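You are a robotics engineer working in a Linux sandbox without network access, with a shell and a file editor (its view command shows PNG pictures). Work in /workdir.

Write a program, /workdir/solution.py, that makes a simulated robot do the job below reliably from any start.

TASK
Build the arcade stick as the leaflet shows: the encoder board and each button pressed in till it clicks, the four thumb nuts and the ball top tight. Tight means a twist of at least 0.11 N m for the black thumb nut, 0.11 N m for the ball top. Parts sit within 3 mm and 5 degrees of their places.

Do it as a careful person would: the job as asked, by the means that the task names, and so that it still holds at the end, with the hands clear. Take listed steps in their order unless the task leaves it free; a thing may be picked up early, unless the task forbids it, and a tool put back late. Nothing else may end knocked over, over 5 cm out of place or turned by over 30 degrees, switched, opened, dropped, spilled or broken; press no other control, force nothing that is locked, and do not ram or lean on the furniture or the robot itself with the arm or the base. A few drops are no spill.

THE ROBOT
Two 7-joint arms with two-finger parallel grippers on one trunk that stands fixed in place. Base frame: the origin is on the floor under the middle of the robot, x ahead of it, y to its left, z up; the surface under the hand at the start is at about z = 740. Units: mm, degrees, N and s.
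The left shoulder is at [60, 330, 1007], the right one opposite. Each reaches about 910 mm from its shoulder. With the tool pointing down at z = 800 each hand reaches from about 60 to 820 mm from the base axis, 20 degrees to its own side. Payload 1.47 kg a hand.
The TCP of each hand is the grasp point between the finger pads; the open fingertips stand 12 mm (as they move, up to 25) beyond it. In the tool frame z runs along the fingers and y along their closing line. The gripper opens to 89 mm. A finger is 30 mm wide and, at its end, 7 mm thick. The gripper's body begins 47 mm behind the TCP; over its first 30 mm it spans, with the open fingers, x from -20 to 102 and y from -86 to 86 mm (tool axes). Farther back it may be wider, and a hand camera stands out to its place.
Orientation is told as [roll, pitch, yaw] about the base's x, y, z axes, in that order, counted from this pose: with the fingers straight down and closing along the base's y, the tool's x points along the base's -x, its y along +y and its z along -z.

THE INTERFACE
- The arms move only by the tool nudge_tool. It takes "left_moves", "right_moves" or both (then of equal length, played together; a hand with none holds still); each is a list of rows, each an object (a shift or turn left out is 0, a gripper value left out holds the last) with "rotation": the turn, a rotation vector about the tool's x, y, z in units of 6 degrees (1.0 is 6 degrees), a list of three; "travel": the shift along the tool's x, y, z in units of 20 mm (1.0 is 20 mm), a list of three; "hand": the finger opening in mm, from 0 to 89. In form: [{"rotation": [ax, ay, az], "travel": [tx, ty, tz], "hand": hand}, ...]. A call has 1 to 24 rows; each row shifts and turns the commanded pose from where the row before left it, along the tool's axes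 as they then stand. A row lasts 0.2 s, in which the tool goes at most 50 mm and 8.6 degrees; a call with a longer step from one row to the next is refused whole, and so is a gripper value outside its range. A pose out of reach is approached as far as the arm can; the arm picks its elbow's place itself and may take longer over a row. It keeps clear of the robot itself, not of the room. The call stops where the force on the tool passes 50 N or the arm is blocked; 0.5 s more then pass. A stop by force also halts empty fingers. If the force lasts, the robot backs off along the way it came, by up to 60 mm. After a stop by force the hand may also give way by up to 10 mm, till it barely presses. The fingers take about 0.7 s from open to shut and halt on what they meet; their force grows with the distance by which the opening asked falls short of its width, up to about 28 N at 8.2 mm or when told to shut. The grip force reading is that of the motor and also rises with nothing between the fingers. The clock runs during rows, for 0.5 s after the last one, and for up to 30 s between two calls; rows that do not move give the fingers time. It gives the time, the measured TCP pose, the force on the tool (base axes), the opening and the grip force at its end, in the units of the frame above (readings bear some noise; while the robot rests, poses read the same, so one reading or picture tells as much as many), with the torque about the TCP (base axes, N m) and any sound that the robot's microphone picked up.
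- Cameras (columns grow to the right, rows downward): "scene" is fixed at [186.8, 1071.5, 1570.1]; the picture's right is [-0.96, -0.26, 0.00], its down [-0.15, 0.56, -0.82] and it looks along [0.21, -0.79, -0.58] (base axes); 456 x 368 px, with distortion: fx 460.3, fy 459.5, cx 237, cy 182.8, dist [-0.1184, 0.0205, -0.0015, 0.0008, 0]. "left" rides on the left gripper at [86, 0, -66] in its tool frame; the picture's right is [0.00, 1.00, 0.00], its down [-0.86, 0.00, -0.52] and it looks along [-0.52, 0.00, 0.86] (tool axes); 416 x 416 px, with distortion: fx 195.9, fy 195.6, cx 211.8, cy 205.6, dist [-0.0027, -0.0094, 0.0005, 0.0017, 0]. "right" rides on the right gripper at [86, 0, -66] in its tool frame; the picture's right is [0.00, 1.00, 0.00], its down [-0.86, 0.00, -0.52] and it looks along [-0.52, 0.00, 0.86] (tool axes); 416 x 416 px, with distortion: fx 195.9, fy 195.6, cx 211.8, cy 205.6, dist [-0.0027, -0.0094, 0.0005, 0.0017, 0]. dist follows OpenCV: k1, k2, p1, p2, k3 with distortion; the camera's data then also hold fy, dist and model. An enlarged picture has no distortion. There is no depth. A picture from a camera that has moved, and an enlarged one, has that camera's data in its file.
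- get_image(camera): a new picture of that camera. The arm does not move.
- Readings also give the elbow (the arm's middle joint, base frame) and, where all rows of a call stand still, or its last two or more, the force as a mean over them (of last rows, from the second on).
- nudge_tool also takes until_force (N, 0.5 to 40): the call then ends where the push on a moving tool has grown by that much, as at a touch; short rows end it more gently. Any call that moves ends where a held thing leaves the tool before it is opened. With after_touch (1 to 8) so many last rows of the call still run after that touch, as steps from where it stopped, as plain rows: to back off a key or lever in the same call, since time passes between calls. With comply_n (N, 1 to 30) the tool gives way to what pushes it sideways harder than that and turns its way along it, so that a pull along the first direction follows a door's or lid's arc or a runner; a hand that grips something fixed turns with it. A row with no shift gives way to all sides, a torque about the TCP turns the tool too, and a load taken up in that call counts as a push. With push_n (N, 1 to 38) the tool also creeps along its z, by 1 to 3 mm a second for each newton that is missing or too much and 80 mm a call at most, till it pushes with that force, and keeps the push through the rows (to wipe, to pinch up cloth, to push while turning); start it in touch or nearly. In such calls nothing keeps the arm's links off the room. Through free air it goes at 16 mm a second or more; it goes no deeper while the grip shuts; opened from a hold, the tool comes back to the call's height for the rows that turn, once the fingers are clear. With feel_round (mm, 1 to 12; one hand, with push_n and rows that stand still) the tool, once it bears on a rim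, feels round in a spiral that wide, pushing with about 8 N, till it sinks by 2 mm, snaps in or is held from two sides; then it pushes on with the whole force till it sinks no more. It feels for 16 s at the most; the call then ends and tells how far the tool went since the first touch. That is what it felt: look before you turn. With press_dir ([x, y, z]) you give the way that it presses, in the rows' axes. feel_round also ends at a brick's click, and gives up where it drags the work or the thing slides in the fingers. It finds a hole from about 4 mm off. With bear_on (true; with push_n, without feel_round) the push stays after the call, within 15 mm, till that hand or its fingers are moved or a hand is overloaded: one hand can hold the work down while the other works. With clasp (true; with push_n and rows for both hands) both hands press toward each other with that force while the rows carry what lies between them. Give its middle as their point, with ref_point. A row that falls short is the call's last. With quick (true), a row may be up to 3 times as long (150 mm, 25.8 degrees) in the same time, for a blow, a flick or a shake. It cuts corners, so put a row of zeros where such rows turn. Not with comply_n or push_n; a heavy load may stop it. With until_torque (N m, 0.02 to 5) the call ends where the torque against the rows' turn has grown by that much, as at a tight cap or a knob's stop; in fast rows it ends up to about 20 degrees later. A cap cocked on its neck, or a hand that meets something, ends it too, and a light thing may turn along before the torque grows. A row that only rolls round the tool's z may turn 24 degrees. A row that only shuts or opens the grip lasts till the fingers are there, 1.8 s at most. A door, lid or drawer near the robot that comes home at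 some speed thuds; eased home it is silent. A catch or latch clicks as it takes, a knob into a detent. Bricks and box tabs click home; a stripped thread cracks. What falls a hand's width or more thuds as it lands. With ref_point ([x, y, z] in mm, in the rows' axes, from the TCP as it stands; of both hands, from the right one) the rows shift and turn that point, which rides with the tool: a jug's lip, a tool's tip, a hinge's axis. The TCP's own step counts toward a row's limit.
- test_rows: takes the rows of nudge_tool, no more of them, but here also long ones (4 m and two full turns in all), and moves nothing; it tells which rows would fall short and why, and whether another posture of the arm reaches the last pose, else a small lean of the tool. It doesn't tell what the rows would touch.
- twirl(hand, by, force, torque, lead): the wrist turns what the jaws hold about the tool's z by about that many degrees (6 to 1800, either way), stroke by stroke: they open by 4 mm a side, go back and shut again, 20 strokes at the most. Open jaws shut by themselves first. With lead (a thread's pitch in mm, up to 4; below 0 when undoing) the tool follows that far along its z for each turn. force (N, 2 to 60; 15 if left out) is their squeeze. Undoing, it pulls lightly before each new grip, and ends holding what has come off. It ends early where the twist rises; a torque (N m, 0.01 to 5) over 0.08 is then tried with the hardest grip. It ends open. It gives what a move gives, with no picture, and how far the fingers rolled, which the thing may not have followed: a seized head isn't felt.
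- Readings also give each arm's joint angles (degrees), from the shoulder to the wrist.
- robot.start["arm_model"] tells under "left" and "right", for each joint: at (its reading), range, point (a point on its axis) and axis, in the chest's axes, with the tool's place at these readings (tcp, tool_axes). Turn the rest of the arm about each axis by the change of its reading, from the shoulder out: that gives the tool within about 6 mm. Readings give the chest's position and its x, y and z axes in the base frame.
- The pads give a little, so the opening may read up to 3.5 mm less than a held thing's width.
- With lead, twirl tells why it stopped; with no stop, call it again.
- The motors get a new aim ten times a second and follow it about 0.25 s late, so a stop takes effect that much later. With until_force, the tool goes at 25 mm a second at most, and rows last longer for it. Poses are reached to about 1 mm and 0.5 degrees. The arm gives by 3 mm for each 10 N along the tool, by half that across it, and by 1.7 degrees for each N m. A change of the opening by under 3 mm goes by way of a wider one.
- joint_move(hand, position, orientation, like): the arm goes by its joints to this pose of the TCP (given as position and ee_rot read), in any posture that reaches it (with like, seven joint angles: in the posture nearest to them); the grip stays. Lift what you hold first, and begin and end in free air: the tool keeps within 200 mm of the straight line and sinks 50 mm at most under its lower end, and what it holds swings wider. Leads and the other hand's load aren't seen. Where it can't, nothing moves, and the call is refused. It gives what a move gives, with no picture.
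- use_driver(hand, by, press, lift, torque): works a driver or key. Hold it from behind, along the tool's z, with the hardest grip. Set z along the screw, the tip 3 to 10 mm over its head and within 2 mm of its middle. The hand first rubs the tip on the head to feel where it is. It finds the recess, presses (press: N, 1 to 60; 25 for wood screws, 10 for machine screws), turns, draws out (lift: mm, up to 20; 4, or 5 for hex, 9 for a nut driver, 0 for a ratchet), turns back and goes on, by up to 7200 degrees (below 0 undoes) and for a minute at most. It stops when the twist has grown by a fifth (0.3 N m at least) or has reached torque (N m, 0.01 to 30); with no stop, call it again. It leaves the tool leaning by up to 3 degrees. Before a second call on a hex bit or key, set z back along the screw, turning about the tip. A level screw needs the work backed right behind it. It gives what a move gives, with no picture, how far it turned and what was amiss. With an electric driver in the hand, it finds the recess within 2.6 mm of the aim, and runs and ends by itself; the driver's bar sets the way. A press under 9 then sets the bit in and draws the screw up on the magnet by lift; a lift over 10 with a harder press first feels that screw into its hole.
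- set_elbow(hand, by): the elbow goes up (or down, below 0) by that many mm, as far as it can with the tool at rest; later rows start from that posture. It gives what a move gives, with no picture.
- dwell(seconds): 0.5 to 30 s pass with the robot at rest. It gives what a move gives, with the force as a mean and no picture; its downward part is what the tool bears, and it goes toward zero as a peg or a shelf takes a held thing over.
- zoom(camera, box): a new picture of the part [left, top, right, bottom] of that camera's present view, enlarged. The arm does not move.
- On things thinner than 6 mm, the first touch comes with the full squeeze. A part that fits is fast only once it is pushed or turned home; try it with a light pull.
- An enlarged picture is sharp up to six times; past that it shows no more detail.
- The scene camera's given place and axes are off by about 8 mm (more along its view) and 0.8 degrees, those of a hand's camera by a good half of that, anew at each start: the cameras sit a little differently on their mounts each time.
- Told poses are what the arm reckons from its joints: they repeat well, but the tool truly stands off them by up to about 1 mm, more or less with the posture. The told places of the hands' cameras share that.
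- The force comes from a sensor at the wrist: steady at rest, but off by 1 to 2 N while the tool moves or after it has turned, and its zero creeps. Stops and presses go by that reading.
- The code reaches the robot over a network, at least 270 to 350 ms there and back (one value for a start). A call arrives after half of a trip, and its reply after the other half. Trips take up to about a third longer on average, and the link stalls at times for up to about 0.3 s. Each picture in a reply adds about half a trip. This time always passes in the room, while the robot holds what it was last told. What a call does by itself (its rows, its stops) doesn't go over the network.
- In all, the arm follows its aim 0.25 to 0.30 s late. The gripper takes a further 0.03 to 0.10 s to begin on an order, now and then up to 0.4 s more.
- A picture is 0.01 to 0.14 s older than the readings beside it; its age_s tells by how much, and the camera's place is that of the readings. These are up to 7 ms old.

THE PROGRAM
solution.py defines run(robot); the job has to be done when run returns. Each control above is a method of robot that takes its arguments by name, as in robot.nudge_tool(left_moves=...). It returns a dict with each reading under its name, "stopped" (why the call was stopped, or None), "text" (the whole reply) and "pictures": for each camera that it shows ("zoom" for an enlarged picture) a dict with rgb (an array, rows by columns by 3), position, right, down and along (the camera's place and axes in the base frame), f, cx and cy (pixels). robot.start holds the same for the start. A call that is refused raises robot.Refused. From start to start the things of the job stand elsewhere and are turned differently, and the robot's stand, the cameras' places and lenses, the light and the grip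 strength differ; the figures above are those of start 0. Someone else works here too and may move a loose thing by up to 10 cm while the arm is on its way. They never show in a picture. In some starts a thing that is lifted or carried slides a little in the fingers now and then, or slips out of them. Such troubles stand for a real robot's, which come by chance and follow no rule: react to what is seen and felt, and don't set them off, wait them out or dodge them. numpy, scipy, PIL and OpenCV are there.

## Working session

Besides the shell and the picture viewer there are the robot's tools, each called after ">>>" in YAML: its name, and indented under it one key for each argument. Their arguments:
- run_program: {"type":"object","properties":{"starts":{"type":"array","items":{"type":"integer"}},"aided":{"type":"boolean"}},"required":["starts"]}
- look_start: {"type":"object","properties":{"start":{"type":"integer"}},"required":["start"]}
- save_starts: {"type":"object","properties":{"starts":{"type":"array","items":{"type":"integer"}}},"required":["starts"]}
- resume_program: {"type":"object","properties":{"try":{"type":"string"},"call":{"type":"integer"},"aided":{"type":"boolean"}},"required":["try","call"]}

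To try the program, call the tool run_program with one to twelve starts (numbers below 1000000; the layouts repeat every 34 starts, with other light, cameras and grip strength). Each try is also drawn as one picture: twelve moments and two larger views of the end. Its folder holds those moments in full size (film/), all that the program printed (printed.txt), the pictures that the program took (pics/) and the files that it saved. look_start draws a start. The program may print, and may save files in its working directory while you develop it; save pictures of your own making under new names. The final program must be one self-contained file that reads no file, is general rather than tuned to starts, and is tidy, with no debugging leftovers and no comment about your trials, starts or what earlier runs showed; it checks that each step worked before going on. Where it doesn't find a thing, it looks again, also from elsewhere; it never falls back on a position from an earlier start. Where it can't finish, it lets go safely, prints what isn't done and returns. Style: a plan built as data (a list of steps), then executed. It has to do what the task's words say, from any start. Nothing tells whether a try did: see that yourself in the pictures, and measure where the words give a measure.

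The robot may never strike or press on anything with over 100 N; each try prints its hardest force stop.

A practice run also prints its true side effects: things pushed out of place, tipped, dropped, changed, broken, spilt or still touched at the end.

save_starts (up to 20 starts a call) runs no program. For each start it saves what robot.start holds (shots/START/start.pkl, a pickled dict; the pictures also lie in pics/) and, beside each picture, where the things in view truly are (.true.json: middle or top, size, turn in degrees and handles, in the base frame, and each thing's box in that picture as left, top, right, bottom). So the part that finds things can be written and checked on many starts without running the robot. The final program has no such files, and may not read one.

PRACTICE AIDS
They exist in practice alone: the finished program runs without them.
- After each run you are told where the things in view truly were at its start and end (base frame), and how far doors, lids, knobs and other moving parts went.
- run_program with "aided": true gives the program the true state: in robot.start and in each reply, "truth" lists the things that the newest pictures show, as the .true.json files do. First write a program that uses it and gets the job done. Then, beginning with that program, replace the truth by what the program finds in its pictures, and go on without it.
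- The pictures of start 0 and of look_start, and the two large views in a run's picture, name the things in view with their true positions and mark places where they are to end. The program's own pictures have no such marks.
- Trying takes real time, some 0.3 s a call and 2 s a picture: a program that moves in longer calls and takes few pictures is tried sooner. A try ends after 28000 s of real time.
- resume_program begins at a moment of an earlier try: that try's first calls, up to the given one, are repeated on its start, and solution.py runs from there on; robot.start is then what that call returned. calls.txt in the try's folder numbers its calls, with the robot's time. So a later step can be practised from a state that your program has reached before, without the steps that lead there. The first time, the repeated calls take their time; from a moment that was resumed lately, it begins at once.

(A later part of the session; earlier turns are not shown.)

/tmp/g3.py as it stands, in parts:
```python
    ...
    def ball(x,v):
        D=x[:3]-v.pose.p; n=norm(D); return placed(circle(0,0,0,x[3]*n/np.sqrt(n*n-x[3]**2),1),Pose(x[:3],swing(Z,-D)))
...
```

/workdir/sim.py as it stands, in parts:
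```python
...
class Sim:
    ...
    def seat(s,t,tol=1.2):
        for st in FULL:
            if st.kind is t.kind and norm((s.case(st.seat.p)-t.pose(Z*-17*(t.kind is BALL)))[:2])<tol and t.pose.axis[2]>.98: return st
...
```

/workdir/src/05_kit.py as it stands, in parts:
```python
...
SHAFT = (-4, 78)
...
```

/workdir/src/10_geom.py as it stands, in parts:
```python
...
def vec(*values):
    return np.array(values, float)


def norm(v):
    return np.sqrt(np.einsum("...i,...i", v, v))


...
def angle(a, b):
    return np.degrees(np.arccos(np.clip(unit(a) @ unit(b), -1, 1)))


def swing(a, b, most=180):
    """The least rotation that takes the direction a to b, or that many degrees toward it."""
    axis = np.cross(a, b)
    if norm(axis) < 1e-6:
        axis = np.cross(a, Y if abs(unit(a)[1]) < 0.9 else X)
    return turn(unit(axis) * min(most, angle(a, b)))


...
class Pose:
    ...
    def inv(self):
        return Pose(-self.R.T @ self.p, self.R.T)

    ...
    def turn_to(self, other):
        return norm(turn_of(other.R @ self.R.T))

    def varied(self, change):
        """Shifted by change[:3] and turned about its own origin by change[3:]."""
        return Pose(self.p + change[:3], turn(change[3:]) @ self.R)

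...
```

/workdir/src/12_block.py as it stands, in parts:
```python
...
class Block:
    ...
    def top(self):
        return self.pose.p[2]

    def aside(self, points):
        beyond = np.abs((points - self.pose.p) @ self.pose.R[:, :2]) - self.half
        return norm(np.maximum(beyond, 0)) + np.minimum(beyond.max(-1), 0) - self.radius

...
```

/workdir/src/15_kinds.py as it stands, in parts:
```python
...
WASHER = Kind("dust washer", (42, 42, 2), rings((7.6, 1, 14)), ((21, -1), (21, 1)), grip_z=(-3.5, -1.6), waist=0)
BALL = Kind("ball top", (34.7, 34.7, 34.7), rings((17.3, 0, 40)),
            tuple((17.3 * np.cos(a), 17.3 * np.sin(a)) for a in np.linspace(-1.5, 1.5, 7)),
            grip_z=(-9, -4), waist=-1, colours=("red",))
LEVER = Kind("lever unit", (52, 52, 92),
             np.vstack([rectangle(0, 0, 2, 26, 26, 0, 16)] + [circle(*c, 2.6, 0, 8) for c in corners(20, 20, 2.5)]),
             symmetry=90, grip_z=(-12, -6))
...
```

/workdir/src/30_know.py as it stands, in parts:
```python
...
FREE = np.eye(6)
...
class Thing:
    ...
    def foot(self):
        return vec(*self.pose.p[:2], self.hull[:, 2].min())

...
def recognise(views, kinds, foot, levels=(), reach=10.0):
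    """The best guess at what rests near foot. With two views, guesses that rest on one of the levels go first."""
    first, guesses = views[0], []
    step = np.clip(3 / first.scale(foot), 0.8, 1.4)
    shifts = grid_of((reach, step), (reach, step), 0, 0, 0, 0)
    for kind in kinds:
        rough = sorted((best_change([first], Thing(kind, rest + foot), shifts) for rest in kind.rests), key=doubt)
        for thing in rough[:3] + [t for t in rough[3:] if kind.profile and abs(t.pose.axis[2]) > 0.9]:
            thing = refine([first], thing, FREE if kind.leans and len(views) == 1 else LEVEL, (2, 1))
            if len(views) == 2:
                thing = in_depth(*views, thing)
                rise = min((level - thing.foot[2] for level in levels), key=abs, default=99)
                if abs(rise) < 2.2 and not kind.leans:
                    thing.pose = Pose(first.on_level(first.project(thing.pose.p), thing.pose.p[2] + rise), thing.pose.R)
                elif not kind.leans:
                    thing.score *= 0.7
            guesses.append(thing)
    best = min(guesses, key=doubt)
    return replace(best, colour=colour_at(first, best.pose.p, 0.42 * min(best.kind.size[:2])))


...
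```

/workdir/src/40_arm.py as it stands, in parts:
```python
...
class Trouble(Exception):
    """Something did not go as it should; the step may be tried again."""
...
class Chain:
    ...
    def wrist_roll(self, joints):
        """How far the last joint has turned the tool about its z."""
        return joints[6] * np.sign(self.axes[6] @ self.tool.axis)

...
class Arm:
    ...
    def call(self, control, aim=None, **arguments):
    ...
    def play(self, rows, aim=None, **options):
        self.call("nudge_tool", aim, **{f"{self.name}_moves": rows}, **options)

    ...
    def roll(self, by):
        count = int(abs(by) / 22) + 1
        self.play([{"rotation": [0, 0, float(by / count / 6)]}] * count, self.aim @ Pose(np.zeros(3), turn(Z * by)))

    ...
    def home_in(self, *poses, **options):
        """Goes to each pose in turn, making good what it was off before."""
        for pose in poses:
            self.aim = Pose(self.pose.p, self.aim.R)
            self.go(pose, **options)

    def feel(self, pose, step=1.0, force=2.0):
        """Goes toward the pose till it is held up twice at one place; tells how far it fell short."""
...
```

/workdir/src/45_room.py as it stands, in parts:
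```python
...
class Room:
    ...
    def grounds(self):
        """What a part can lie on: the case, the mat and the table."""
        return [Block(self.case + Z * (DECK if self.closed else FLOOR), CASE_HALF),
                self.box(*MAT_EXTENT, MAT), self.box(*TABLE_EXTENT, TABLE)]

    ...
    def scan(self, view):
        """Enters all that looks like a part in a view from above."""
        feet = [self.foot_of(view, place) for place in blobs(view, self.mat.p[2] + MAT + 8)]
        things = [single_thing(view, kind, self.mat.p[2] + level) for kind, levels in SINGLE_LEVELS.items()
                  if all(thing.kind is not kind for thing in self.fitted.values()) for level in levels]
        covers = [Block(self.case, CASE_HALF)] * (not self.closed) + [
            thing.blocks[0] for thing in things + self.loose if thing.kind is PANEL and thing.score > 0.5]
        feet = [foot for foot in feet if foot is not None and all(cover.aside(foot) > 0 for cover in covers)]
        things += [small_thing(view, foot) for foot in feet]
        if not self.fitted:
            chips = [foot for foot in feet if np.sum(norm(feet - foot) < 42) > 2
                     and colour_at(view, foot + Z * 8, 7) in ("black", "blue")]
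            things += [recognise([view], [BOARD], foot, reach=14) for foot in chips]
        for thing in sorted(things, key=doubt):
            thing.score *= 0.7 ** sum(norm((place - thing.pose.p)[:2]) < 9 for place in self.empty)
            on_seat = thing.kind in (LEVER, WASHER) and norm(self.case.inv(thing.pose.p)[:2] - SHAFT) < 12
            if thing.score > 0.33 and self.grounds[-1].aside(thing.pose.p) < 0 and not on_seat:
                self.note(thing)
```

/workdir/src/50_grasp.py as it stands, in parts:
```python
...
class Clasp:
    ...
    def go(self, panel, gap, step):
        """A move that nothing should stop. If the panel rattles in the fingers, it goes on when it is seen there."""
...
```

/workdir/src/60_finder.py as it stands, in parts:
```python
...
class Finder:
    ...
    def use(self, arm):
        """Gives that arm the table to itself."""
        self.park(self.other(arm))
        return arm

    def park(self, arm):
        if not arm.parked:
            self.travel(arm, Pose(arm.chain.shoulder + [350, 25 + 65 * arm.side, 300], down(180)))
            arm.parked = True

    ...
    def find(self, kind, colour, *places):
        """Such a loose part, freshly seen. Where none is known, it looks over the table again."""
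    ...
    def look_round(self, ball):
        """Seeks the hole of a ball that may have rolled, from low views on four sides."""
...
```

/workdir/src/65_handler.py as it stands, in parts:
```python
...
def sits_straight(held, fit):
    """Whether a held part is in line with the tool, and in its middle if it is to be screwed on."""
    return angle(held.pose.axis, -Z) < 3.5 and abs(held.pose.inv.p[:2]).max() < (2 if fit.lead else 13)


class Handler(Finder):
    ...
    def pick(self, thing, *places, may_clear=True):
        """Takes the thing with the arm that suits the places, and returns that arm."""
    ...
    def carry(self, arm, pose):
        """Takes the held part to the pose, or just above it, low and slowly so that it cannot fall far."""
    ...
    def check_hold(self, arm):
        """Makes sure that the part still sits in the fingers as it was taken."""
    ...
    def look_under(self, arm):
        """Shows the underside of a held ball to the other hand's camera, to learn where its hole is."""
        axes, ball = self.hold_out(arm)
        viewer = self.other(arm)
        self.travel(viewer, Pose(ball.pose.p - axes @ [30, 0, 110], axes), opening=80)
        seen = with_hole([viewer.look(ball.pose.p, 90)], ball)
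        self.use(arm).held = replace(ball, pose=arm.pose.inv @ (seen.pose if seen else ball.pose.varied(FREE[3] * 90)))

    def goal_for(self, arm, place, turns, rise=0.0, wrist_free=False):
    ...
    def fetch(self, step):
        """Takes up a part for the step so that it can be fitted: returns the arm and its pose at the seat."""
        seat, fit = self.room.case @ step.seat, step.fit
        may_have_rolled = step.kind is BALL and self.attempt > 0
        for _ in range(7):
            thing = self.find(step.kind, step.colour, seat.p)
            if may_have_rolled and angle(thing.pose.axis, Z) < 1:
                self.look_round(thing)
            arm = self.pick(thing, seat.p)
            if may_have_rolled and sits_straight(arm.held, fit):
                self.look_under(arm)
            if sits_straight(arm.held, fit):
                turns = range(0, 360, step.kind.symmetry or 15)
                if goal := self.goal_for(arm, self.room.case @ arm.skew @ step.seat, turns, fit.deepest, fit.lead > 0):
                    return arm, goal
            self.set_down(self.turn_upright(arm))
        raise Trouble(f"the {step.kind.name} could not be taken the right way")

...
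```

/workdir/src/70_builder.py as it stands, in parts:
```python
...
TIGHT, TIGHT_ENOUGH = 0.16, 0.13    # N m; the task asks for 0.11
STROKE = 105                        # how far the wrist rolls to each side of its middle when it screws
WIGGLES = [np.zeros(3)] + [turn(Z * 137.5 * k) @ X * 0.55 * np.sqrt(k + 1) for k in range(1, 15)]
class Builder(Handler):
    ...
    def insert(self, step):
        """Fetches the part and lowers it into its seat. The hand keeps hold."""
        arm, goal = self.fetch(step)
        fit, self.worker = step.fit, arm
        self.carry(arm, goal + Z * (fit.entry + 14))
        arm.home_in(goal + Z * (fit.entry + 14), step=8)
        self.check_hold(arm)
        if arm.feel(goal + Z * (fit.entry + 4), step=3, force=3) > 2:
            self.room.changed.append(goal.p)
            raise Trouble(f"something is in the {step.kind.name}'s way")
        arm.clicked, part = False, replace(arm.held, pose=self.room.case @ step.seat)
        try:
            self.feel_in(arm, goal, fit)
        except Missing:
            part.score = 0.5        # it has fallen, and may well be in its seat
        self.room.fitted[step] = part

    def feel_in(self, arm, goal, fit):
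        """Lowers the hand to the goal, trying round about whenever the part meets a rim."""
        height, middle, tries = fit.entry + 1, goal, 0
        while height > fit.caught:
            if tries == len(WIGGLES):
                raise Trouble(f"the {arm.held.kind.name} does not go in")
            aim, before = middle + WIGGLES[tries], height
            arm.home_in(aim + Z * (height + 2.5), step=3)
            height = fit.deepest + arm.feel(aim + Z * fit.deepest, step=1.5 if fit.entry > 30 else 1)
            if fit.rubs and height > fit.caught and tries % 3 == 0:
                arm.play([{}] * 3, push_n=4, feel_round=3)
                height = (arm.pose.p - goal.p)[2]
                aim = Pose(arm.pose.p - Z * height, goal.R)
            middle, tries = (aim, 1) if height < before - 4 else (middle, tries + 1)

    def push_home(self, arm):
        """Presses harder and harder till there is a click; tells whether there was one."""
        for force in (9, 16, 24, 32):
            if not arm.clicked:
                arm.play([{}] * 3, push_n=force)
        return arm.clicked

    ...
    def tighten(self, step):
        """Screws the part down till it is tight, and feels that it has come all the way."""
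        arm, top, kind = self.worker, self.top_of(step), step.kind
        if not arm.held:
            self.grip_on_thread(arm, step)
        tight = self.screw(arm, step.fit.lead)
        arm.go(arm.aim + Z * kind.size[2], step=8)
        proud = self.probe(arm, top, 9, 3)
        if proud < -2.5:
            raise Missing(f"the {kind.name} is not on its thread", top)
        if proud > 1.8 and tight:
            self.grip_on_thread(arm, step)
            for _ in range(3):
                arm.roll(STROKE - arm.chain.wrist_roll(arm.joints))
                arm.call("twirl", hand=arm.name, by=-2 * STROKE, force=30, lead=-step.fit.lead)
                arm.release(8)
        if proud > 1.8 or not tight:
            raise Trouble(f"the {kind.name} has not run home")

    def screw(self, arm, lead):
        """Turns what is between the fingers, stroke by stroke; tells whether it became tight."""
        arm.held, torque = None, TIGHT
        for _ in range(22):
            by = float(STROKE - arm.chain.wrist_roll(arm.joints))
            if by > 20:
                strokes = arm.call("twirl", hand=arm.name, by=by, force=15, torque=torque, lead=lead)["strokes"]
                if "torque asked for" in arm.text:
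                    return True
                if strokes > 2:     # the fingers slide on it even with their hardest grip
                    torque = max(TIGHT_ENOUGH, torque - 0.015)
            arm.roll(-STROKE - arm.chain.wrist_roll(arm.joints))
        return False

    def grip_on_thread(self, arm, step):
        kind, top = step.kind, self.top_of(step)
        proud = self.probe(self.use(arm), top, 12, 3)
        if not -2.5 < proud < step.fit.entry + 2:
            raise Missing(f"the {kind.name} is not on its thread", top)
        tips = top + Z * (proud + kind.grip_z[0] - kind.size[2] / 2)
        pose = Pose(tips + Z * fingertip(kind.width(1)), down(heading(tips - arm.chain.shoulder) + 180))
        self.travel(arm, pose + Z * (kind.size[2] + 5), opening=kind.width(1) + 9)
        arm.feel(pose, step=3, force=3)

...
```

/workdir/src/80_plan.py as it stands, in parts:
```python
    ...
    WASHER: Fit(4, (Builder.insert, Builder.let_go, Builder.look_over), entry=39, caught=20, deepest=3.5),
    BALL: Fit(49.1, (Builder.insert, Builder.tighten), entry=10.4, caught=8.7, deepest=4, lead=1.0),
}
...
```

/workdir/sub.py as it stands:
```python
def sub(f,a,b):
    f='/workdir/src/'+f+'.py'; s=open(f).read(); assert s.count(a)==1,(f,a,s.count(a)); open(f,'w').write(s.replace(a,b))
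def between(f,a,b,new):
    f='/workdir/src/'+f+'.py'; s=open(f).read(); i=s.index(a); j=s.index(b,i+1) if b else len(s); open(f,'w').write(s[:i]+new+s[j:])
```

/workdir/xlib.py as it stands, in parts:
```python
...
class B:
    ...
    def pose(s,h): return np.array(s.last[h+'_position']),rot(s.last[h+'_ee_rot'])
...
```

```bash
cd /workdir && cat sub.py && cat > /tmp/e.py <<'EOF'
from sub import *
sub('30_know','''                elif not kind.leans:
                    thing.score *= 0.7
''','''                elif not kind.leans:
                    thing.score *= 0.4 if thing.foot[2] < min(levels, default=0) - 8 else 0.7
''')
sub('45_room','''            on_seat = thing.kind in (LEVER, WASHER) and norm(self.case.inv(thing.pose.p)[:2] - SHAFT) < 12
            if thing.score > 0.33 and self.grounds[-1].aside(thing.pose.p) < 0 and not on_seat:
''','''            if thing.kind in (LEVER, WASHER) and norm(self.case.inv(thing.pose.p)[:2] - SHAFT) < 30:
                thing.score *= 0.6      # their empty seats look much like them
            if thing.score > 0.33 and self.grounds[-1].aside(thing.pose.p) < 0:
''')
between('70_builder','''        arm, goal = self.fetch(step)
''','''    def push_home''','''        arm, goal = self.fetch(step)
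        fit, self.worker = step.fit, arm
        part = replace(arm.held, pose=self.room.case @ step.seat)
        try:
            self.carry(arm, goal + Z * (fit.entry + 14))
            arm.home_in(goal + Z * (fit.entry + 14), step=8)
            self.check_hold(arm)
            self.feel_in(arm, goal, fit)
        except Missing:
            if norm((arm.pose.p - goal.p)[:2]) > 6:
                raise
            part.score = 0.5        # it has fallen, and may well be in its seat
        self.room.fitted[step] = part

    def feel_in(self, arm, goal, fit):
        """Lowers the hand to the goal, trying round about whenever the part meets a rim."""
        if arm.feel(goal + Z * (fit.entry + 4), step=3, force=3) > 2:
            self.room.changed.append(goal.p)
            raise Trouble(f"something is in the {arm.held.kind.name}'s way")
        arm.clicked, height, middle, tries = False, fit.entry + 1, goal, 0
        while height > fit.caught:
            if tries == len(WIGGLES):
                raise Trouble(f"the {arm.held.kind.name} does not go in")
            aim, before = middle + WIGGLES[tries], height
            arm.home_in(aim + Z * (height + 2.5), step=3)
            height = fit.deepest + arm.feel(aim + Z * fit.deepest, step=1.5 if fit.entry > 30 else 1)
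            for rubbing in ({}, {"feel_round": 3}):
                if fit.rubs and height > fit.caught and tries % 3 == 0:
                    arm.play([{}] * 3, push_n=6, **rubbing)
                    height = (arm.pose.p - goal.p)[2]
                    aim = Pose(arm.pose.p - Z * height, goal.R)
            middle, tries = (aim, 1) if height < before - 4 else (middle, tries + 1)

''')
sub('70_builder','tight = self.screw(arm, step.fit.lead)','tight = self.screw(arm, top, step.fit.lead)')
between('70_builder','''    def screw(self''','''    def grip_on_thread''','''    def screw(self, arm, top, lead):
        """Turns what is between the fingers, stroke by stroke, about the upright through top; tells if it became tight."""
        arm.held, torque, height = None, TIGHT, arm.pose.p[2]
        for _ in range(22):
            by = float(STROKE - arm.chain.wrist_roll(arm.joints))
            if by > 20:
                strokes = arm.call("twirl", hand=arm.name, by=by, force=15, torque=torque, lead=lead)["strokes"]
                if "torque asked for" in arm.text or arm.opening < 4:
                    return arm.opening > 4
                if strokes > 2:     # the fingers slide on it even with their hardest grip
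                    torque = max(TIGHT_ENOUGH, torque - 0.015)
                height = min(height, arm.pose.p[2])
                centred = Pose(vec(*top[:2], height), swing(arm.aim.axis, -Z) @ arm.aim.R)
                if norm(centred.p - arm.pose.p) > 1.6 or centred.turn_to(arm.pose) > 1:
                    arm.go(centred, step=2)
            arm.roll(-STROKE - arm.chain.wrist_roll(arm.joints))
        return False

''')
sub('65_handler','''        may_have_rolled = step.kind is BALL and self.attempt > 0
        for _ in range(7):
            thing = self.find(step.kind, step.colour, seat.p)
            if may_have_rolled and angle(thing.pose.axis, Z) < 1:
                self.look_round(thing)
            arm = self.pick(thing, seat.p)
            if may_have_rolled and sits_straight(arm.held, fit):
''','''        for handled in range(7):
            thing = self.find(step.kind, step.colour, seat.p)
            if thing.kind is BALL and (handled or self.attempt) and angle(thing.pose.axis, Z) < 1:
                self.look_round(thing)
            arm = self.pick(thing, seat.p)
            if thing.kind is BALL and self.attempt and sits_straight(arm.held, fit):
''')
sub('65_handler','''        self.use(arm).held = replace(ball, pose=arm.pose.inv @ (seen.pose if seen else ball.pose.varied(FREE[3] * 90)))
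''','''        if not seen or angle(seen.pose.axis, ball.pose.axis) > 8:
            arm.held = replace(ball, pose=arm.pose.inv @ (seen.pose if seen else ball.pose.varied(FREE[3] * 90)))
        self.park(viewer)
''')
sub('80_plan','entry=10.4, caught=8.7','entry=10.4, caught=9.1')
EOF
python3 /tmp/e.py 2>&1 || (cp /tmp/e.py e_tmp.py && python3 e_tmp.py; rm e_tmp.py); cat sims.sh; cat build.sh
```

```text
def sub(f,a,b):
    f='/workdir/src/'+f+'.py'; s=open(f).read(); assert s.count(a)==1,(f,a,s.count(a)); open(f,'w').write(s.replace(a,b))
def between(f,a,b,new):
    f='/workdir/src/'+f+'.py'; s=open(f).read(); i=s.index(a); j=s.index(b,i+1) if b else len(s); open(f,'w').write(s[:i]+new+s[j:])
#!/bin/bash
# sims.sh slip N... : offline runs two at a time
export OMP_NUM_THREADS=1 OPENBLAS_NUM_THREADS=1; p=$1; shift
echo "$@" | tr ' ' '\n' | xargs -P2 -I{} sh -c "timeout 270 python3 sim.py {} $p {} $X 2>&1 | tail -4 | cut -c1-200"
for n in "$@"; do echo "- $n"; grep -hE '!!|CRASH|BUMP|NOIK|SIM' runs/sim$n/log.txt | grep -v 'slipped out' | sed -E 's/\| stopped in row.*//; s/ +/ /g' | cut -c1-130 | head -${H:-14}; done
#!/bin/bash
# usage: build.sh [extra files]  -> solution.py
cd /workdir; cat src/[0-9]*.py "$@" > solution.py; python3 -m py_compile solution.py
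```

```bash
cd /workdir && grep -c "centred" src/70_builder.py && ./sims.sh 0.15 5 28 && ./build.sh dbg.py
```

```text
3
28 62s sim 2241s unseated: []
5 73s sim 2675s unseated: []
- 5
558 1348s nudge_tool heard: thud SIM [ 348. -160. 767.] t82 
622 1453s !! fit the red large button at (14, -23): the large button is no longer where it was seen
780 1718s nudge_tool heard: thud SIM [ 582. -286. 756.] t82 
857 1856s nudge_tool heard: thud SIM [ 436. -140. 764.] t0 
1071 2407s !! fit the ball top at (-4, 78): the ball top is not on its thread
1175 2675s !! the arcade stick is built
- 28
470 1163s nudge_tool heard: thud SIM [330. 133. 764.] t0 
547 1298s nudge_tool heard: thud SIM [475. -72. 764.] t0 
563 1322s nudge_tool heard: thud SIM [554. -22. 767.] t82 
580 1347s nudge_tool heard: thud SIM [522. -48. 764.] t0 
811 1734s nudge_tool heard: thud SIM [327. -55. 768.] t0 
828 1761s nudge_tool heard: thud SIM [313. 75. 758.] t90 
995 2022s !! fit the ball top at (-4, 78): the ball top does not go in
1068 2241s !! the arcade stick is built
```

>>> run_program:
  starts: [3,32,33,28,13,8,16,22,7,11,21,24]
  aided: true

```text
start 3: the program ran to its end; ended at 544 s after 265 calls; force stops 0; side effects: none; picture: runs/024_start3/film.png
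truly, at the start (base frame, mm): lever unit middle [686.0, -282.0, 786.0], turned 67.0 degrees; button panel middle [458.0, 345.0, 774.0], turned 0.0 degrees; shaft sleeve middle [393.0, -123.0, 767.0], turned 135.0 degrees; dust washer middle [336.0, -55.0, 764.0], turned -90.0 degrees; encoder board middle [612.0, -331.0, 759.0], turned -88.0 degrees; black thumb nut middle [556.0, 213.0, 758.0], turned 142.0 degrees; black thumb nut middle [356.0, -139.0, 758.0], turned 75.0 degrees; black thumb nut middle [314.0, 124.0, 758.0], turned -70.0 degrees; black thumb nut middle [487.0, 359.0, 758.0], turned -80.0 degrees; large button middle [323.0, -214.0, 764.0], turned -11.0 degrees; large button middle [379.0, -272.0, 764.0], turned 53.0 degrees; large button middle [608.0, -48.0, 764.0], turned -68.0 degrees; large button middle [584.0, -143.0, 764.0], turned -98.0 degrees; large button middle [308.0, -300.0, 764.0], turned -84.0 degrees; large button middle [387.0, -204.0, 764.0], turned 149.0 degrees; large button middle [291.0, -132.0, 764.0], turned -91.0 degrees
truly, at the end (base frame, mm): lever unit middle [479.0, 134.0, 802.0], turned 180.0 degrees; button panel middle [483.0, 55.0, 807.0], turned -90.0 degrees; shaft sleeve middle [393.0, -123.0, 767.0], turned 135.0 degrees; dust washer middle [336.0, -55.0, 764.0], turned -90.0 degrees; encoder board middle [483.0, 13.0, 767.0], turned -90.0 degrees; black thumb nut middle [556.0, 213.0, 758.0], turned 142.0 degrees; black thumb nut middle [356.0, -139.0, 758.0], turned 75.0 degrees; black thumb nut middle [314.0, 124.0, 758.0], turned -70.0 degrees; black thumb nut middle [487.0, 359.0, 758.0], turned -80.0 degrees; large button middle [323.0, -214.0, 764.0], turned -11.0 degrees; large button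 middle [379.0, -272.0, 764.0], turned 53.0 degrees; large button middle [608.0, -48.0, 764.0], turned -68.0 degrees; large button middle [584.0, -143.0, 764.0], turned -98.0 degrees; large button middle [308.0, -300.0, 764.0], turned -84.0 degrees; large button middle [387.0, -204.0, 764.0], turned 149.0 degrees; large button middle [291.0, -132.0, 764.0], turned -91.0 degrees

start 32: the program ran to its end; ended at 733 s after 335 calls; force stops 0; side effects: none; picture: runs/024_start32/film.png
truly, at the start (base frame, mm): lever unit middle [501.0, -85.0, 797.0], turned 70.0 degrees; button panel middle [408.0, 395.0, 774.0], turned 0.0 degrees; shaft sleeve middle [562.0, 88.0, 767.0], turned 26.0 degrees; dust washer middle [286.0, -5.0, 764.0], turned -90.0 degrees; encoder board middle [543.0, -169.0, 759.0], turned -173.0 degrees; black thumb nut middle [226.0, 291.0, 747.0], turned -28.0 degrees; black thumb nut middle [257.0, 217.0, 758.0], turned 33.0 degrees; black thumb nut middle [205.0, -125.0, 747.0], turned 107.0 degrees; large button middle [601.0, -268.0, 753.0], turned -120.0 degrees; large button middle [508.0, -329.0, 753.0], turned -8.0 degrees; large button middle [486.0, -260.0, 764.0], turned 34.0 degrees; large button middle [558.0, 22.0, 764.0], turned -155.0 degrees; large button middle [414.0, -324.0, 753.0], turned -47.0 degrees; large button middle [274.0, -291.0, 764.0], turned 131.0 degrees; large button middle [312.0, 110.0, 764.0], turned 34.0 degrees; large button middle [405.0, -265.0, 764.0], turned -42.0 degrees
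truly, at the end (base frame, mm): lever unit middle [430.0, 183.0, 802.0], turned 0.0 degrees; button panel middle [434.0, 104.0, 807.0], turned -90.0 degrees; shaft sleeve middle [562.0, 88.0, 767.0], turned 26.0 degrees; dust washer middle [286.0, -5.0, 764.0], turned -90.0 degrees; encoder board middle [433.0, 63.0, 767.0], turned -90.0 degrees; black thumb nut middle [226.0, 291.0, 747.0], turned -28.0 degrees; black thumb nut middle [541.0, 195.0, 758.0], turned 106.0 degrees; black thumb nut middle [257.0, 217.0, 758.0], turned 33.0 degrees; black thumb nut middle [205.0, -125.0, 747.0], turned 107.0 degrees; large button middle [601.0, -268.0, 753.0], turned -120.0 degrees; large button middle [508.0, -329.0, 753.0], turned -8.0 degrees; large button middle [486.0, -260.0, 764.0], turned 34.0 degrees; large button middle [558.0, 22.0, 764.0], turned -155.0 degrees; large button middle [414.0, -324.0, 753.0], turned -47.0 degrees; large button middle [274.0, -291.0, 764.0], turned 130.0 degrees; large button middle [312.0, 110.0, 764.0], turned 34.0 degrees

start 33: the program ran to its end; ended at 2895 s after 1152 calls; force stops 0; side effects: none; picture: runs/024_start33/film.png
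truly, at the start (base frame, mm): lever unit middle [615.0, -280.0, 786.0], turned 28.0 degrees; button panel middle [408.0, 395.0, 774.0], turned 0.0 degrees; shaft sleeve middle [338.0, -158.0, 767.0], turned -146.0 degrees; dust washer middle [286.0, -5.0, 764.0], turned -90.0 degrees; encoder board middle [536.0, -225.0, 765.0], turned -90.0 degrees; black thumb nut middle [228.0, 333.0, 747.0], turned 89.0 degrees; black thumb nut middle [227.0, 45.0, 747.0], turned -103.0 degrees; black thumb nut middle [511.0, -80.0, 758.0], turned 178.0 degrees; black thumb nut middle [395.0, 284.0, 758.0], turned 178.0 degrees; large button middle [332.0, -92.0, 764.0], turned -75.0 degrees; large button middle [221.0, -237.0, 755.0], turned 92.0 degrees; large button middle [468.0, -66.0, 764.0], turned 110.0 degrees; large button middle [295.0, -301.0, 764.0], turned 27.0 degrees; large button middle [252.0, -176.0, 764.0], turned 173.0 degrees; large button middle [457.0, -198.0, 764.0], turned 122.0 degrees; large button middle [470.0, -259.0, 764.0], turned -173.0 degrees
truly, at the end (base frame, mm): lever unit middle [428.0, 184.0, 802.0], turned 91.0 degrees; button panel middle [433.0, 106.0, 807.0], turned -90.0 degrees; shaft sleeve middle [428.0, 184.0, 821.0], turned -144.0 degrees; dust washer middle [429.0, 184.0, 810.0], turned -90.0 degrees; encoder board middle [432.0, 64.0, 767.0], turned -90.0 degrees; black thumb nut middle [505.0, 224.0, 816.0], turned 40.0 degrees; black thumb nut middle [505.0, -12.0, 816.0], turned 87.0 degrees; black thumb nut middle [359.0, 224.0, 816.0], turned 156.0 degrees; black thumb nut middle [359.0, -12.0, 816.0], turned 38.0 degrees; large button middle [394.0, 120.0, 804.0], turned -87.0 degrees; large button middle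 [433.0, 120.0, 804.0], turned 103.0 degrees; large button middle [447.0, 83.0, 804.0], turned 111.0 degrees; large button middle [408.0, 83.0, 804.0], turned 79.0 degrees; large button middle [447.0, 46.0, 804.0], turned 168.0 degrees; large button middle [408.0, 46.0, 804.0], turned 168.0 degrees; large button middle [402.0, 9.0, 804.0], turned -167.0 degrees

start 28: the program ran to its end; ended at 4812 s after 2320 calls; force stops 0; side effects: none; picture: runs/024_start28/film.png
truly, at the start (base frame, mm): lever unit middle [510.0, -159.0, 797.0], turned 87.0 degrees; button panel middle [408.0, 395.0, 774.0], turned 0.0 degrees; shaft sleeve middle [220.0, 70.0, 747.0], turned 91.0 degrees; dust washer middle [286.0, -5.0, 764.0], turned -90.0 degrees; encoder board middle [594.0, -303.0, 750.0], turned -141.0 degrees; black thumb nut middle [223.0, 312.0, 747.0], turned -83.0 degrees; black thumb nut middle [387.0, 286.0, 758.0], turned -120.0 degrees; black thumb nut middle [558.0, 204.0, 758.0], turned 78.0 degrees; black thumb nut middle [288.0, -109.0, 758.0], turned -105.0 degrees; large button middle [376.0, -124.0, 764.0], turned -67.0 degrees; large button middle [594.0, -139.0, 753.0], turned 20.0 degrees; large button middle [328.0, -264.0, 764.0], turned 5.0 degrees; large button middle [339.0, -210.0, 764.0], turned -99.0 degrees; large button middle [508.0, -352.0, 753.0], turned -36.0 degrees; large button middle [249.0, 211.0, 764.0], turned 106.0 degrees; large button middle [449.0, -136.0, 764.0], turned -162.0 degrees
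truly, at the end (base frame, mm): lever unit middle [428.0, 184.0, 802.0], turned 90.0 degrees; button panel middle [431.0, 105.0, 807.0], turned -90.0 degrees; dust washer middle [286.0, -5.0, 764.0], turned -90.0 degrees; encoder board middle [432.0, 63.0, 767.0], turned -90.0 degrees; black thumb nut middle [505.0, 223.0, 816.0], turned -129.0 degrees; black thumb nut middle [505.0, -13.0, 816.0], turned 121.0 degrees; black thumb nut middle [359.0, 223.0, 816.0], turned 132.0 degrees; black thumb nut middle [359.0, -13.0, 816.0], turned -91.0 degrees; large button middle [392.0, 119.0, 804.0], turned -66.0 degrees; large button middle [431.0, 119.0, 804.0], turned 19.0 degrees; large button middle [445.0, 82.0, 804.0], turned 8.0 degrees; large button middle [406.0, 82.0, 804.0], turned -100.0 degrees; large button middle [445.0, 45.0, 804.0], turned 124.0 degrees; large button middle [406.0, 45.0, 804.0], turned 107.0 degrees; large button middle [440.0, 8.0, 804.0], turned -164.0 degrees; large button middle [401.0, 8.0, 804.0], turned 101.0 degrees

start 13: the program ran to its end; ended at 841 s after 361 calls; force stops 0; side effects: none; picture: runs/024_start13/film.png
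truly, at the start (base frame, mm): lever unit middle [527.0, -18.0, 797.0], turned 81.0 degrees; button panel middle [408.0, 445.0, 774.0], turned 0.0 degrees; shaft sleeve middle [321.0, 337.0, 767.0], turned -1.0 degrees; dust washer middle [286.0, 45.0, 764.0], turned -90.0 degrees; encoder board middle [264.0, -44.0, 759.0], turned 86.0 degrees; black thumb nut middle [223.0, 69.0, 747.0], turned -35.0 degrees; black thumb nut middle [294.0, 94.0, 758.0], turned -179.0 degrees; black thumb nut middle [245.0, 409.0, 758.0], turned -36.0 degrees; black thumb nut middle [315.0, 199.0, 758.0], turned -139.0 degrees; large button middle [323.0, -22.0, 764.0], turned 60.0 degrees; large button middle [254.0, -241.0, 764.0], turned 91.0 degrees; large button middle [601.0, -193.0, 755.0], turned -55.0 degrees; large button middle [459.0, -141.0, 764.0], turned -116.0 degrees; large button middle [522.0, -126.0, 764.0], turned 83.0 degrees; large button middle [399.0, -130.0, 764.0], turned -144.0 degrees; large button middle [600.0, -113.0, 753.0], turned 59.0 degrees
truly, at the end (base frame, mm): lever unit middle [428.0, 233.0, 802.0], turned 1.0 degrees; button panel middle [432.0, 155.0, 807.0], turned -89.0 degrees; shaft sleeve middle [321.0, 337.0, 767.0], turned -1.0 degrees; dust washer middle [286.0, 45.0, 764.0], turned -90.0 degrees; encoder board middle [432.0, 113.0, 767.0], turned 91.0 degrees; black thumb nut middle [223.0, 69.0, 747.0], turned -35.0 degrees; black thumb nut middle [358.0, 273.0, 816.0], turned 178.0 degrees; black thumb nut middle [245.0, 409.0, 758.0], turned -36.0 degrees; black thumb nut middle [315.0, 199.0, 758.0], turned -139.0 degrees; large button middle [323.0, -22.0, 764.0], turned 60.0 degrees; large button middle [254.0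, -241.0, 764.0], turned 91.0 degrees; large button middle [601.0, -193.0, 755.0], turned -55.0 degrees; large button middle [459.0, -141.0, 764.0], turned -116.0 degrees; large button middle [522.0, -126.0, 764.0], turned 83.0 degrees; large button middle [399.0, -130.0, 764.0], turned -144.0 degrees; large button middle [600.0, -113.0, 753.0], turned 59.0 degrees

start 8: the program ran to its end; ended at 861 s after 382 calls; force stops 0; side effects: none; picture: runs/024_start8/film.png
truly, at the start (base frame, mm): lever unit middle [580.0, -126.0, 797.0], turned -65.0 degrees; button panel middle [458.0, 345.0, 774.0], turned 0.0 degrees; shaft sleeve middle [518.0, -149.0, 767.0], turned 40.0 degrees; dust washer middle [336.0, -55.0, 764.0], turned -90.0 degrees; encoder board middle [563.0, -204.0, 759.0], turned -5.0 degrees; black thumb nut middle [375.0, 87.0, 758.0], turned -122.0 degrees; black thumb nut middle [303.0, 297.0, 758.0], turned 49.0 degrees; black thumb nut middle [492.0, -109.0, 758.0], turned -120.0 degrees; black thumb nut middle [421.0, -138.0, 758.0], turned -9.0 degrees; large button middle [443.0, -231.0, 764.0], turned -139.0 degrees; large button middle [309.0, -154.0, 764.0], turned -50.0 degrees; large button middle [290.0, 16.0, 764.0], turned -147.0 degrees; large button middle [426.0, -377.0, 753.0], turned 21.0 degrees; large button middle [686.0, -189.0, 753.0], turned 26.0 degrees; large button middle [602.0, 10.0, 764.0], turned 69.0 degrees; large button middle [644.0, -256.0, 753.0], turned 75.0 degrees
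truly, at the end (base frame, mm): lever unit middle [478.0, 133.0, 802.0], turned 0.0 degrees; button panel middle [482.0, 55.0, 807.0], turned -90.0 degrees; shaft sleeve middle [518.0, -149.0, 767.0], turned 40.0 degrees; dust washer middle [336.0, -55.0, 764.0], turned -90.0 degrees; encoder board middle [483.0, 13.0, 767.0], turned 90.0 degrees; black thumb nut middle [375.0, 87.0, 758.0], turned -122.0 degrees; black thumb nut middle [311.0, 369.0, 758.0], turned 47.0 degrees; black thumb nut middle [492.0, -109.0, 758.0], turned -120.0 degrees; black thumb nut middle [409.0, 173.0, 816.0], turned -2.0 degrees; large button middle [443.0, -231.0, 764.0], turned -139.0 degrees; large button middle [309.0, -154.0, 764.0], turned -50.0 degrees; large button middle [290.0, 16.0, 764.0], turned -147.0 degrees; large button middle [426.0, -377.0, 753.0], turned 21.0 degrees; large button middle [686.0, -189.0, 753.0], turned 26.0 degrees; large button middle [602.0, 10.0, 764.0], turned 69.0 degrees; large button middle [644.0, -256.0, 753.0], turned 75.0 degrees

start 16: the program ran to its end; ended at 2223 s after 845 calls; force stops 0; side effects: none; picture: runs/024_start16/film.png
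truly, at the start (base frame, mm): lever unit middle [331.0, -253.0, 797.0], turned -169.0 degrees; button panel middle [408.0, 345.0, 774.0], turned 0.0 degrees; shaft sleeve middle [244.0, -155.0, 767.0], turned 91.0 degrees; dust washer middle [286.0, -55.0, 764.0], turned -90.0 degrees; encoder board middle [538.0, -339.0, 756.0], turned -144.0 degrees; black thumb nut middle [559.0, 110.0, 758.0], turned 165.0 degrees; black thumb nut middle [223.0, -125.0, 747.0], turned 122.0 degrees; black thumb nut middle [240.0, 68.0, 758.0], turned 58.0 degrees; black thumb nut middle [558.0, 204.0, 758.0], turned 176.0 degrees; large button middle [363.0, -176.0, 764.0], turned 101.0 degrees; large button middle [299.0, 29.0, 764.0], turned 5.0 degrees; large button middle [559.0, -153.0, 764.0], turned -103.0 degrees; large button middle [432.0, -298.0, 764.0], turned -22.0 degrees; large button middle [612.0, -257.0, 753.0], turned 166.0 degrees; large button middle [470.0, -133.0, 764.0], turned -179.0 degrees; large button middle [363.0, -374.0, 753.0], turned -173.0 degrees
truly, at the end (base frame, mm): lever unit middle [428.0, 134.0, 802.0], turned -179.0 degrees; button panel middle [433.0, 55.0, 807.0], turned -90.0 degrees; shaft sleeve middle [428.0, 133.0, 821.0], turned 91.0 degrees; dust washer middle [429.0, 133.0, 810.0], turned -90.0 degrees; encoder board middle [432.0, 14.0, 767.0], turned -90.0 degrees; black thumb nut middle [359.0, 173.0, 816.0], turned -180.0 degrees; black thumb nut middle [505.0, 174.0, 816.0], turned -32.0 degrees; black thumb nut middle [360.0, -63.0, 816.0], turned 7.0 degrees; black thumb nut middle [506.0, -62.0, 816.0], turned -76.0 degrees; large button middle [433.0, 69.0, 804.0], turned 73.0 degrees; large button middle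 [394.0, 69.0, 804.0], turned 8.0 degrees; large button middle [447.0, 32.0, 804.0], turned -101.0 degrees; large button middle [408.0, 32.0, 804.0], turned -22.0 degrees; large button middle [408.0, -5.0, 804.0], turned -144.0 degrees; large button middle [447.0, -5.0, 804.0], turned -169.0 degrees; large button middle [441.0, -42.0, 804.0], turned -168.0 degrees

start 22: the program ran to its end; ended at 770 s after 318 calls; force stops 0; side effects: none; picture: runs/024_start22/film.png
truly, at the start (base frame, mm): lever unit middle [533.0, -100.0, 797.0], turned -90.0 degrees; button panel middle [408.0, 395.0, 774.0], turned 0.0 degrees; shaft sleeve middle [256.0, 272.0, 767.0], turned 168.0 degrees; dust washer middle [286.0, -5.0, 764.0], turned -90.0 degrees; encoder board middle [412.0, -299.0, 755.0], turned -122.0 degrees; black thumb nut middle [549.0, 188.0, 758.0], turned -108.0 degrees; black thumb nut middle [459.0, 269.0, 758.0], turned -176.0 degrees; black thumb nut middle [268.0, 397.0, 758.0], turned 130.0 degrees; black thumb nut middle [330.0, -140.0, 758.0], turned 170.0 degrees; large button middle [380.0, -78.0, 764.0], turned -80.0 degrees; large button middle [456.0, -164.0, 764.0], turned -45.0 degrees; large button middle [572.0, -299.0, 764.0], turned 175.0 degrees; large button middle [610.0, -175.0, 753.0], turned 148.0 degrees; large button middle [250.0, -176.0, 764.0], turned -169.0 degrees; large button middle [281.0, -62.0, 764.0], turned 31.0 degrees; large button middle [286.0, -243.0, 764.0], turned -125.0 degrees
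truly, at the end (base frame, mm): lever unit middle [429.0, 183.0, 802.0], turned -90.0 degrees; button panel middle [432.0, 105.0, 807.0], turned -90.0 degrees; shaft sleeve middle [256.0, 272.0, 767.0], turned 168.0 degrees; dust washer middle [286.0, -5.0, 764.0], turned -90.0 degrees; encoder board middle [433.0, 63.0, 767.0], turned -90.0 degrees; black thumb nut middle [549.0, 188.0, 758.0], turned -108.0 degrees; black thumb nut middle [459.0, 269.0, 758.0], turned -176.0 degrees; black thumb nut middle [268.0, 397.0, 758.0], turned 130.0 degrees; black thumb nut middle [359.0, 223.0, 816.0], turned -163.0 degrees; large button middle [380.0, -78.0, 764.0], turned -80.0 degrees; large button middle [456.0, -164.0, 764.0], turned -45.0 degrees; large button middle [572.0, -299.0, 764.0], turned 175.0 degrees; large button middle [610.0, -175.0, 753.0], turned 148.0 degrees; large button middle [250.0, -176.0, 764.0], turned -169.0 degrees; large button middle [281.0, -62.0, 764.0], turned 31.0 degrees; large button middle [286.0, -243.0, 764.0], turned -125.0 degrees

start 7: the program ran to its end; ended at 2285 s after 889 calls; force stops 0; side effects: none; picture: runs/024_start7/film.png
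truly, at the start (base frame, mm): lever unit middle [520.0, -175.0, 797.0], turned -62.0 degrees; button panel middle [408.0, 345.0, 774.0], turned 0.0 degrees; shaft sleeve middle [320.0, 176.0, 767.0], turned -134.0 degrees; dust washer middle [286.0, -55.0, 764.0], turned -90.0 degrees; encoder board middle [536.0, -275.0, 765.0], turned -90.0 degrees; black thumb nut middle [320.0, 234.0, 758.0], turned 172.0 degrees; black thumb nut middle [224.0, -78.0, 747.0], turned 140.0 degrees; black thumb nut middle [243.0, 245.0, 758.0], turned -67.0 degrees; black thumb nut middle [252.0, 128.0, 758.0], turned 109.0 degrees; large button middle [397.0, -375.0, 753.0], turned -31.0 degrees; large button middle [547.0, -394.0, 753.0], turned 78.0 degrees; large button middle [399.0, -177.0, 764.0], turned 15.0 degrees; large button middle [461.0, -250.0, 764.0], turned -19.0 degrees; large button middle [620.0, -328.0, 753.0], turned 85.0 degrees; large button middle [621.0, -227.0, 753.0], turned 81.0 degrees; large button middle [247.0, -331.0, 764.0], turned 156.0 degrees
truly, at the end (base frame, mm): lever unit middle [428.0, 133.0, 802.0], turned -89.0 degrees; button panel middle [433.0, 55.0, 807.0], turned -90.0 degrees; shaft sleeve middle [429.0, 133.0, 821.0], turned -142.0 degrees; dust washer middle [429.0, 132.0, 810.0], turned -89.0 degrees; encoder board middle [433.0, 13.0, 767.0], turned -90.0 degrees; black thumb nut middle [505.0, 173.0, 816.0], turned 23.0 degrees; black thumb nut middle [360.0, -63.0, 816.0], turned 140.0 degrees; black thumb nut middle [506.0, -63.0, 816.0], turned -147.0 degrees; black thumb nut middle [359.0, 173.0, 816.0], turned 135.0 degrees; large button middle [394.0, 69.0, 804.0], turned -34.0 degrees; large button middle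 [433.0, 69.0, 804.0], turned -170.0 degrees; large button middle [447.0, 32.0, 804.0], turned 10.0 degrees; large button middle [408.0, 32.0, 804.0], turned -15.0 degrees; large button middle [408.0, -5.0, 804.0], turned 82.0 degrees; large button middle [447.0, -5.0, 804.0], turned 78.0 degrees; large button middle [402.0, -42.0, 804.0], turned 156.0 degrees

start 11: the program ran to its end; ended at 3544 s after 1778 calls; force stops 0; side effects: none; picture: runs/024_start11/film.png
truly, at the start (base frame, mm): lever unit middle [604.0, -196.0, 797.0], turned 71.0 degrees; button panel middle [458.0, 345.0, 774.0], turned 0.0 degrees; shaft sleeve middle [549.0, -99.0, 767.0], turned 144.0 degrees; dust washer middle [336.0, -55.0, 764.0], turned -90.0 degrees; encoder board middle [356.0, -354.0, 754.0], turned -106.0 degrees; black thumb nut middle [253.0, 84.0, 747.0], turned 78.0 degrees; black thumb nut middle [370.0, 221.0, 758.0], turned 35.0 degrees; black thumb nut middle [295.0, 308.0, 758.0], turned -142.0 degrees; black thumb nut middle [610.0, -52.0, 758.0], turned 111.0 degrees; large button middle [418.0, -241.0, 764.0], turned -80.0 degrees; large button middle [683.0, -356.0, 753.0], turned 169.0 degrees; large button middle [445.0, -138.0, 764.0], turned 178.0 degrees; large button middle [577.0, -372.0, 753.0], turned 157.0 degrees; large button middle [512.0, -194.0, 764.0], turned -26.0 degrees; large button middle [557.0, -289.0, 764.0], turned -160.0 degrees; large button middle [336.0, -207.0, 764.0], turned 178.0 degrees
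truly, at the end (base frame, mm): lever unit middle [478.0, 133.0, 802.0], turned 179.0 degrees; button panel middle [481.0, 55.0, 807.0], turned -90.0 degrees; shaft sleeve middle [549.0, -99.0, 767.0], turned 144.0 degrees; dust washer middle [336.0, -55.0, 764.0], turned -90.0 degrees; encoder board middle [481.0, 13.0, 767.0], turned -90.0 degrees; black thumb nut middle [265.0, 10.0, 748.0], turned -104.0 degrees; black thumb nut middle [409.0, 173.0, 816.0], turned 60.0 degrees; black thumb nut middle [554.0, -63.0, 816.0], turned 99.0 degrees; black thumb nut middle [408.0, -63.0, 816.0], turned -60.0 degrees; large button middle [418.0, -241.0, 764.0], turned -80.0 degrees; large button middle [683.0, -356.0, 753.0], turned 169.0 degrees; large button middle [445.0, -138.0, 764.0], turned 178.0 degrees; large button middle [577.0, -372.0, 753.0], turned 157.0 degrees; large button middle [512.0, -194.0, 764.0], turned -26.0 degrees; large button middle [557.0, -289.0, 764.0], turned -160.0 degrees; large button middle [336.0, -207.0, 764.0], turned 178.0 degrees

start 21: the program ran to its end; ended at 2366 s after 1057 calls; force stops 0; side effects: none; picture: runs/024_start21/film.png
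truly, at the start (base frame, mm): lever unit middle [524.0, -122.0, 797.0], turned 10.0 degrees; button panel middle [408.0, 395.0, 774.0], turned 0.0 degrees; shaft sleeve middle [369.0, -50.0, 767.0], turned -28.0 degrees; dust washer middle [286.0, -5.0, 764.0], turned -90.0 degrees; encoder board middle [342.0, -220.0, 759.0], turned -24.0 degrees; black thumb nut middle [222.0, 304.0, 748.0], turned -86.0 degrees; black thumb nut middle [253.0, 242.0, 758.0], turned -49.0 degrees; black thumb nut middle [343.0, -135.0, 758.0], turned 38.0 degrees; black thumb nut middle [223.0, 57.0, 747.0], turned -54.0 degrees; large button middle [452.0, -67.0, 764.0], turned -86.0 degrees; large button middle [391.0, -95.0, 764.0], turned -101.0 degrees; large button middle [621.0, -268.0, 753.0], turned 104.0 degrees; large button middle [383.0, -328.0, 753.0], turned -15.0 degrees; large button middle [251.0, -243.0, 764.0], turned -17.0 degrees; large button middle [560.0, -27.0, 764.0], turned -10.0 degrees; large button middle [614.0, -181.0, 753.0], turned -126.0 degrees
truly, at the end (base frame, mm): lever unit middle [613.0, 121.0, 765.0], turned -170.0 degrees; button panel middle [408.0, 395.0, 774.0], turned 0.0 degrees; shaft sleeve middle [369.0, -50.0, 767.0], turned -28.0 degrees; dust washer middle [286.0, -5.0, 764.0], turned -90.0 degrees; encoder board middle [424.0, 62.0, 767.0], turned -86.0 degrees; black thumb nut middle [222.0, 304.0, 748.0], turned -86.0 degrees; black thumb nut middle [253.0, 242.0, 758.0], turned -49.0 degrees; black thumb nut middle [343.0, -135.0, 758.0], turned 38.0 degrees; black thumb nut middle [223.0, 57.0, 747.0], turned -54.0 degrees; large button middle [452.0, -67.0, 764.0], turned -86.0 degrees; large button middle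 [391.0, -95.0, 764.0], turned -101.0 degrees; large button middle [621.0, -268.0, 753.0], turned 104.0 degrees; large button middle [383.0, -328.0, 753.0], turned -15.0 degrees; large button middle [251.0, -243.0, 764.0], turned -16.0 degrees; large button middle [560.0, -27.0, 764.0], turned -10.0 degrees; large button middle [614.0, -181.0, 753.0], turned -126.0 degrees

start 24: the program ran to its end; ended at 2397 s after 982 calls; force stops 0; side effects: none; picture: runs/024_start24/film.png
truly, at the start (base frame, mm): lever unit middle [305.0, -267.0, 797.0], turned -37.0 degrees; button panel middle [458.0, 345.0, 774.0], turned 0.0 degrees; shaft sleeve middle [346.0, 190.0, 767.0], turned 159.0 degrees; dust washer middle [336.0, -55.0, 764.0], turned -90.0 degrees; encoder board middle [600.0, -353.0, 755.0], turned -22.0 degrees; black thumb nut middle [271.0, 203.0, 747.0], turned -65.0 degrees; black thumb nut middle [289.0, 113.0, 758.0], turned 149.0 degrees; black thumb nut middle [336.0, -115.0, 758.0], turned 164.0 degrees; black thumb nut middle [290.0, 235.0, 758.0], turned -6.0 degrees; large button middle [303.0, -401.0, 753.0], turned -178.0 degrees; large button middle [525.0, -196.0, 764.0], turned -179.0 degrees; large button middle [614.0, -241.0, 764.0], turned 72.0 degrees; large button middle [376.0, -387.0, 755.0], turned -168.0 degrees; large button middle [445.0, -335.0, 764.0], turned -174.0 degrees; large button middle [561.0, -123.0, 764.0], turned 128.0 degrees; large button middle [468.0, -144.0, 764.0], turned -10.0 degrees
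truly, at the end (base frame, mm): lever unit middle [478.0, 132.0, 802.0], turned -89.0 degrees; button panel middle [482.0, 54.0, 807.0], turned -90.0 degrees; shaft sleeve middle [478.0, 132.0, 821.0], turned 160.0 degrees; dust washer middle [478.0, 132.0, 810.0], turned -90.0 degrees; encoder board middle [482.0, 12.0, 767.0], turned 90.0 degrees; black thumb nut middle [555.0, -64.0, 816.0], turned -118.0 degrees; black thumb nut middle [409.0, -64.0, 816.0], turned 119.0 degrees; black thumb nut middle [555.0, 172.0, 816.0], turned 117.0 degrees; black thumb nut middle [409.0, 172.0, 816.0], turned -22.0 degrees; large button middle [482.0, 68.0, 804.0], turned -131.0 degrees; large button middle [443.0, 68.0, 804.0], turned -178.0 degrees; large button middle [457.0, 31.0, 804.0], turned 71.0 degrees; large button middle [496.0, 31.0, 804.0], turned 27.0 degrees; large button middle [496.0, -6.0, 804.0], turned -174.0 degrees; large button middle [457.0, -6.0, 804.0], turned 124.0 degrees; large button middle [490.0, -43.0, 804.0], turned -12.0 degrees
```

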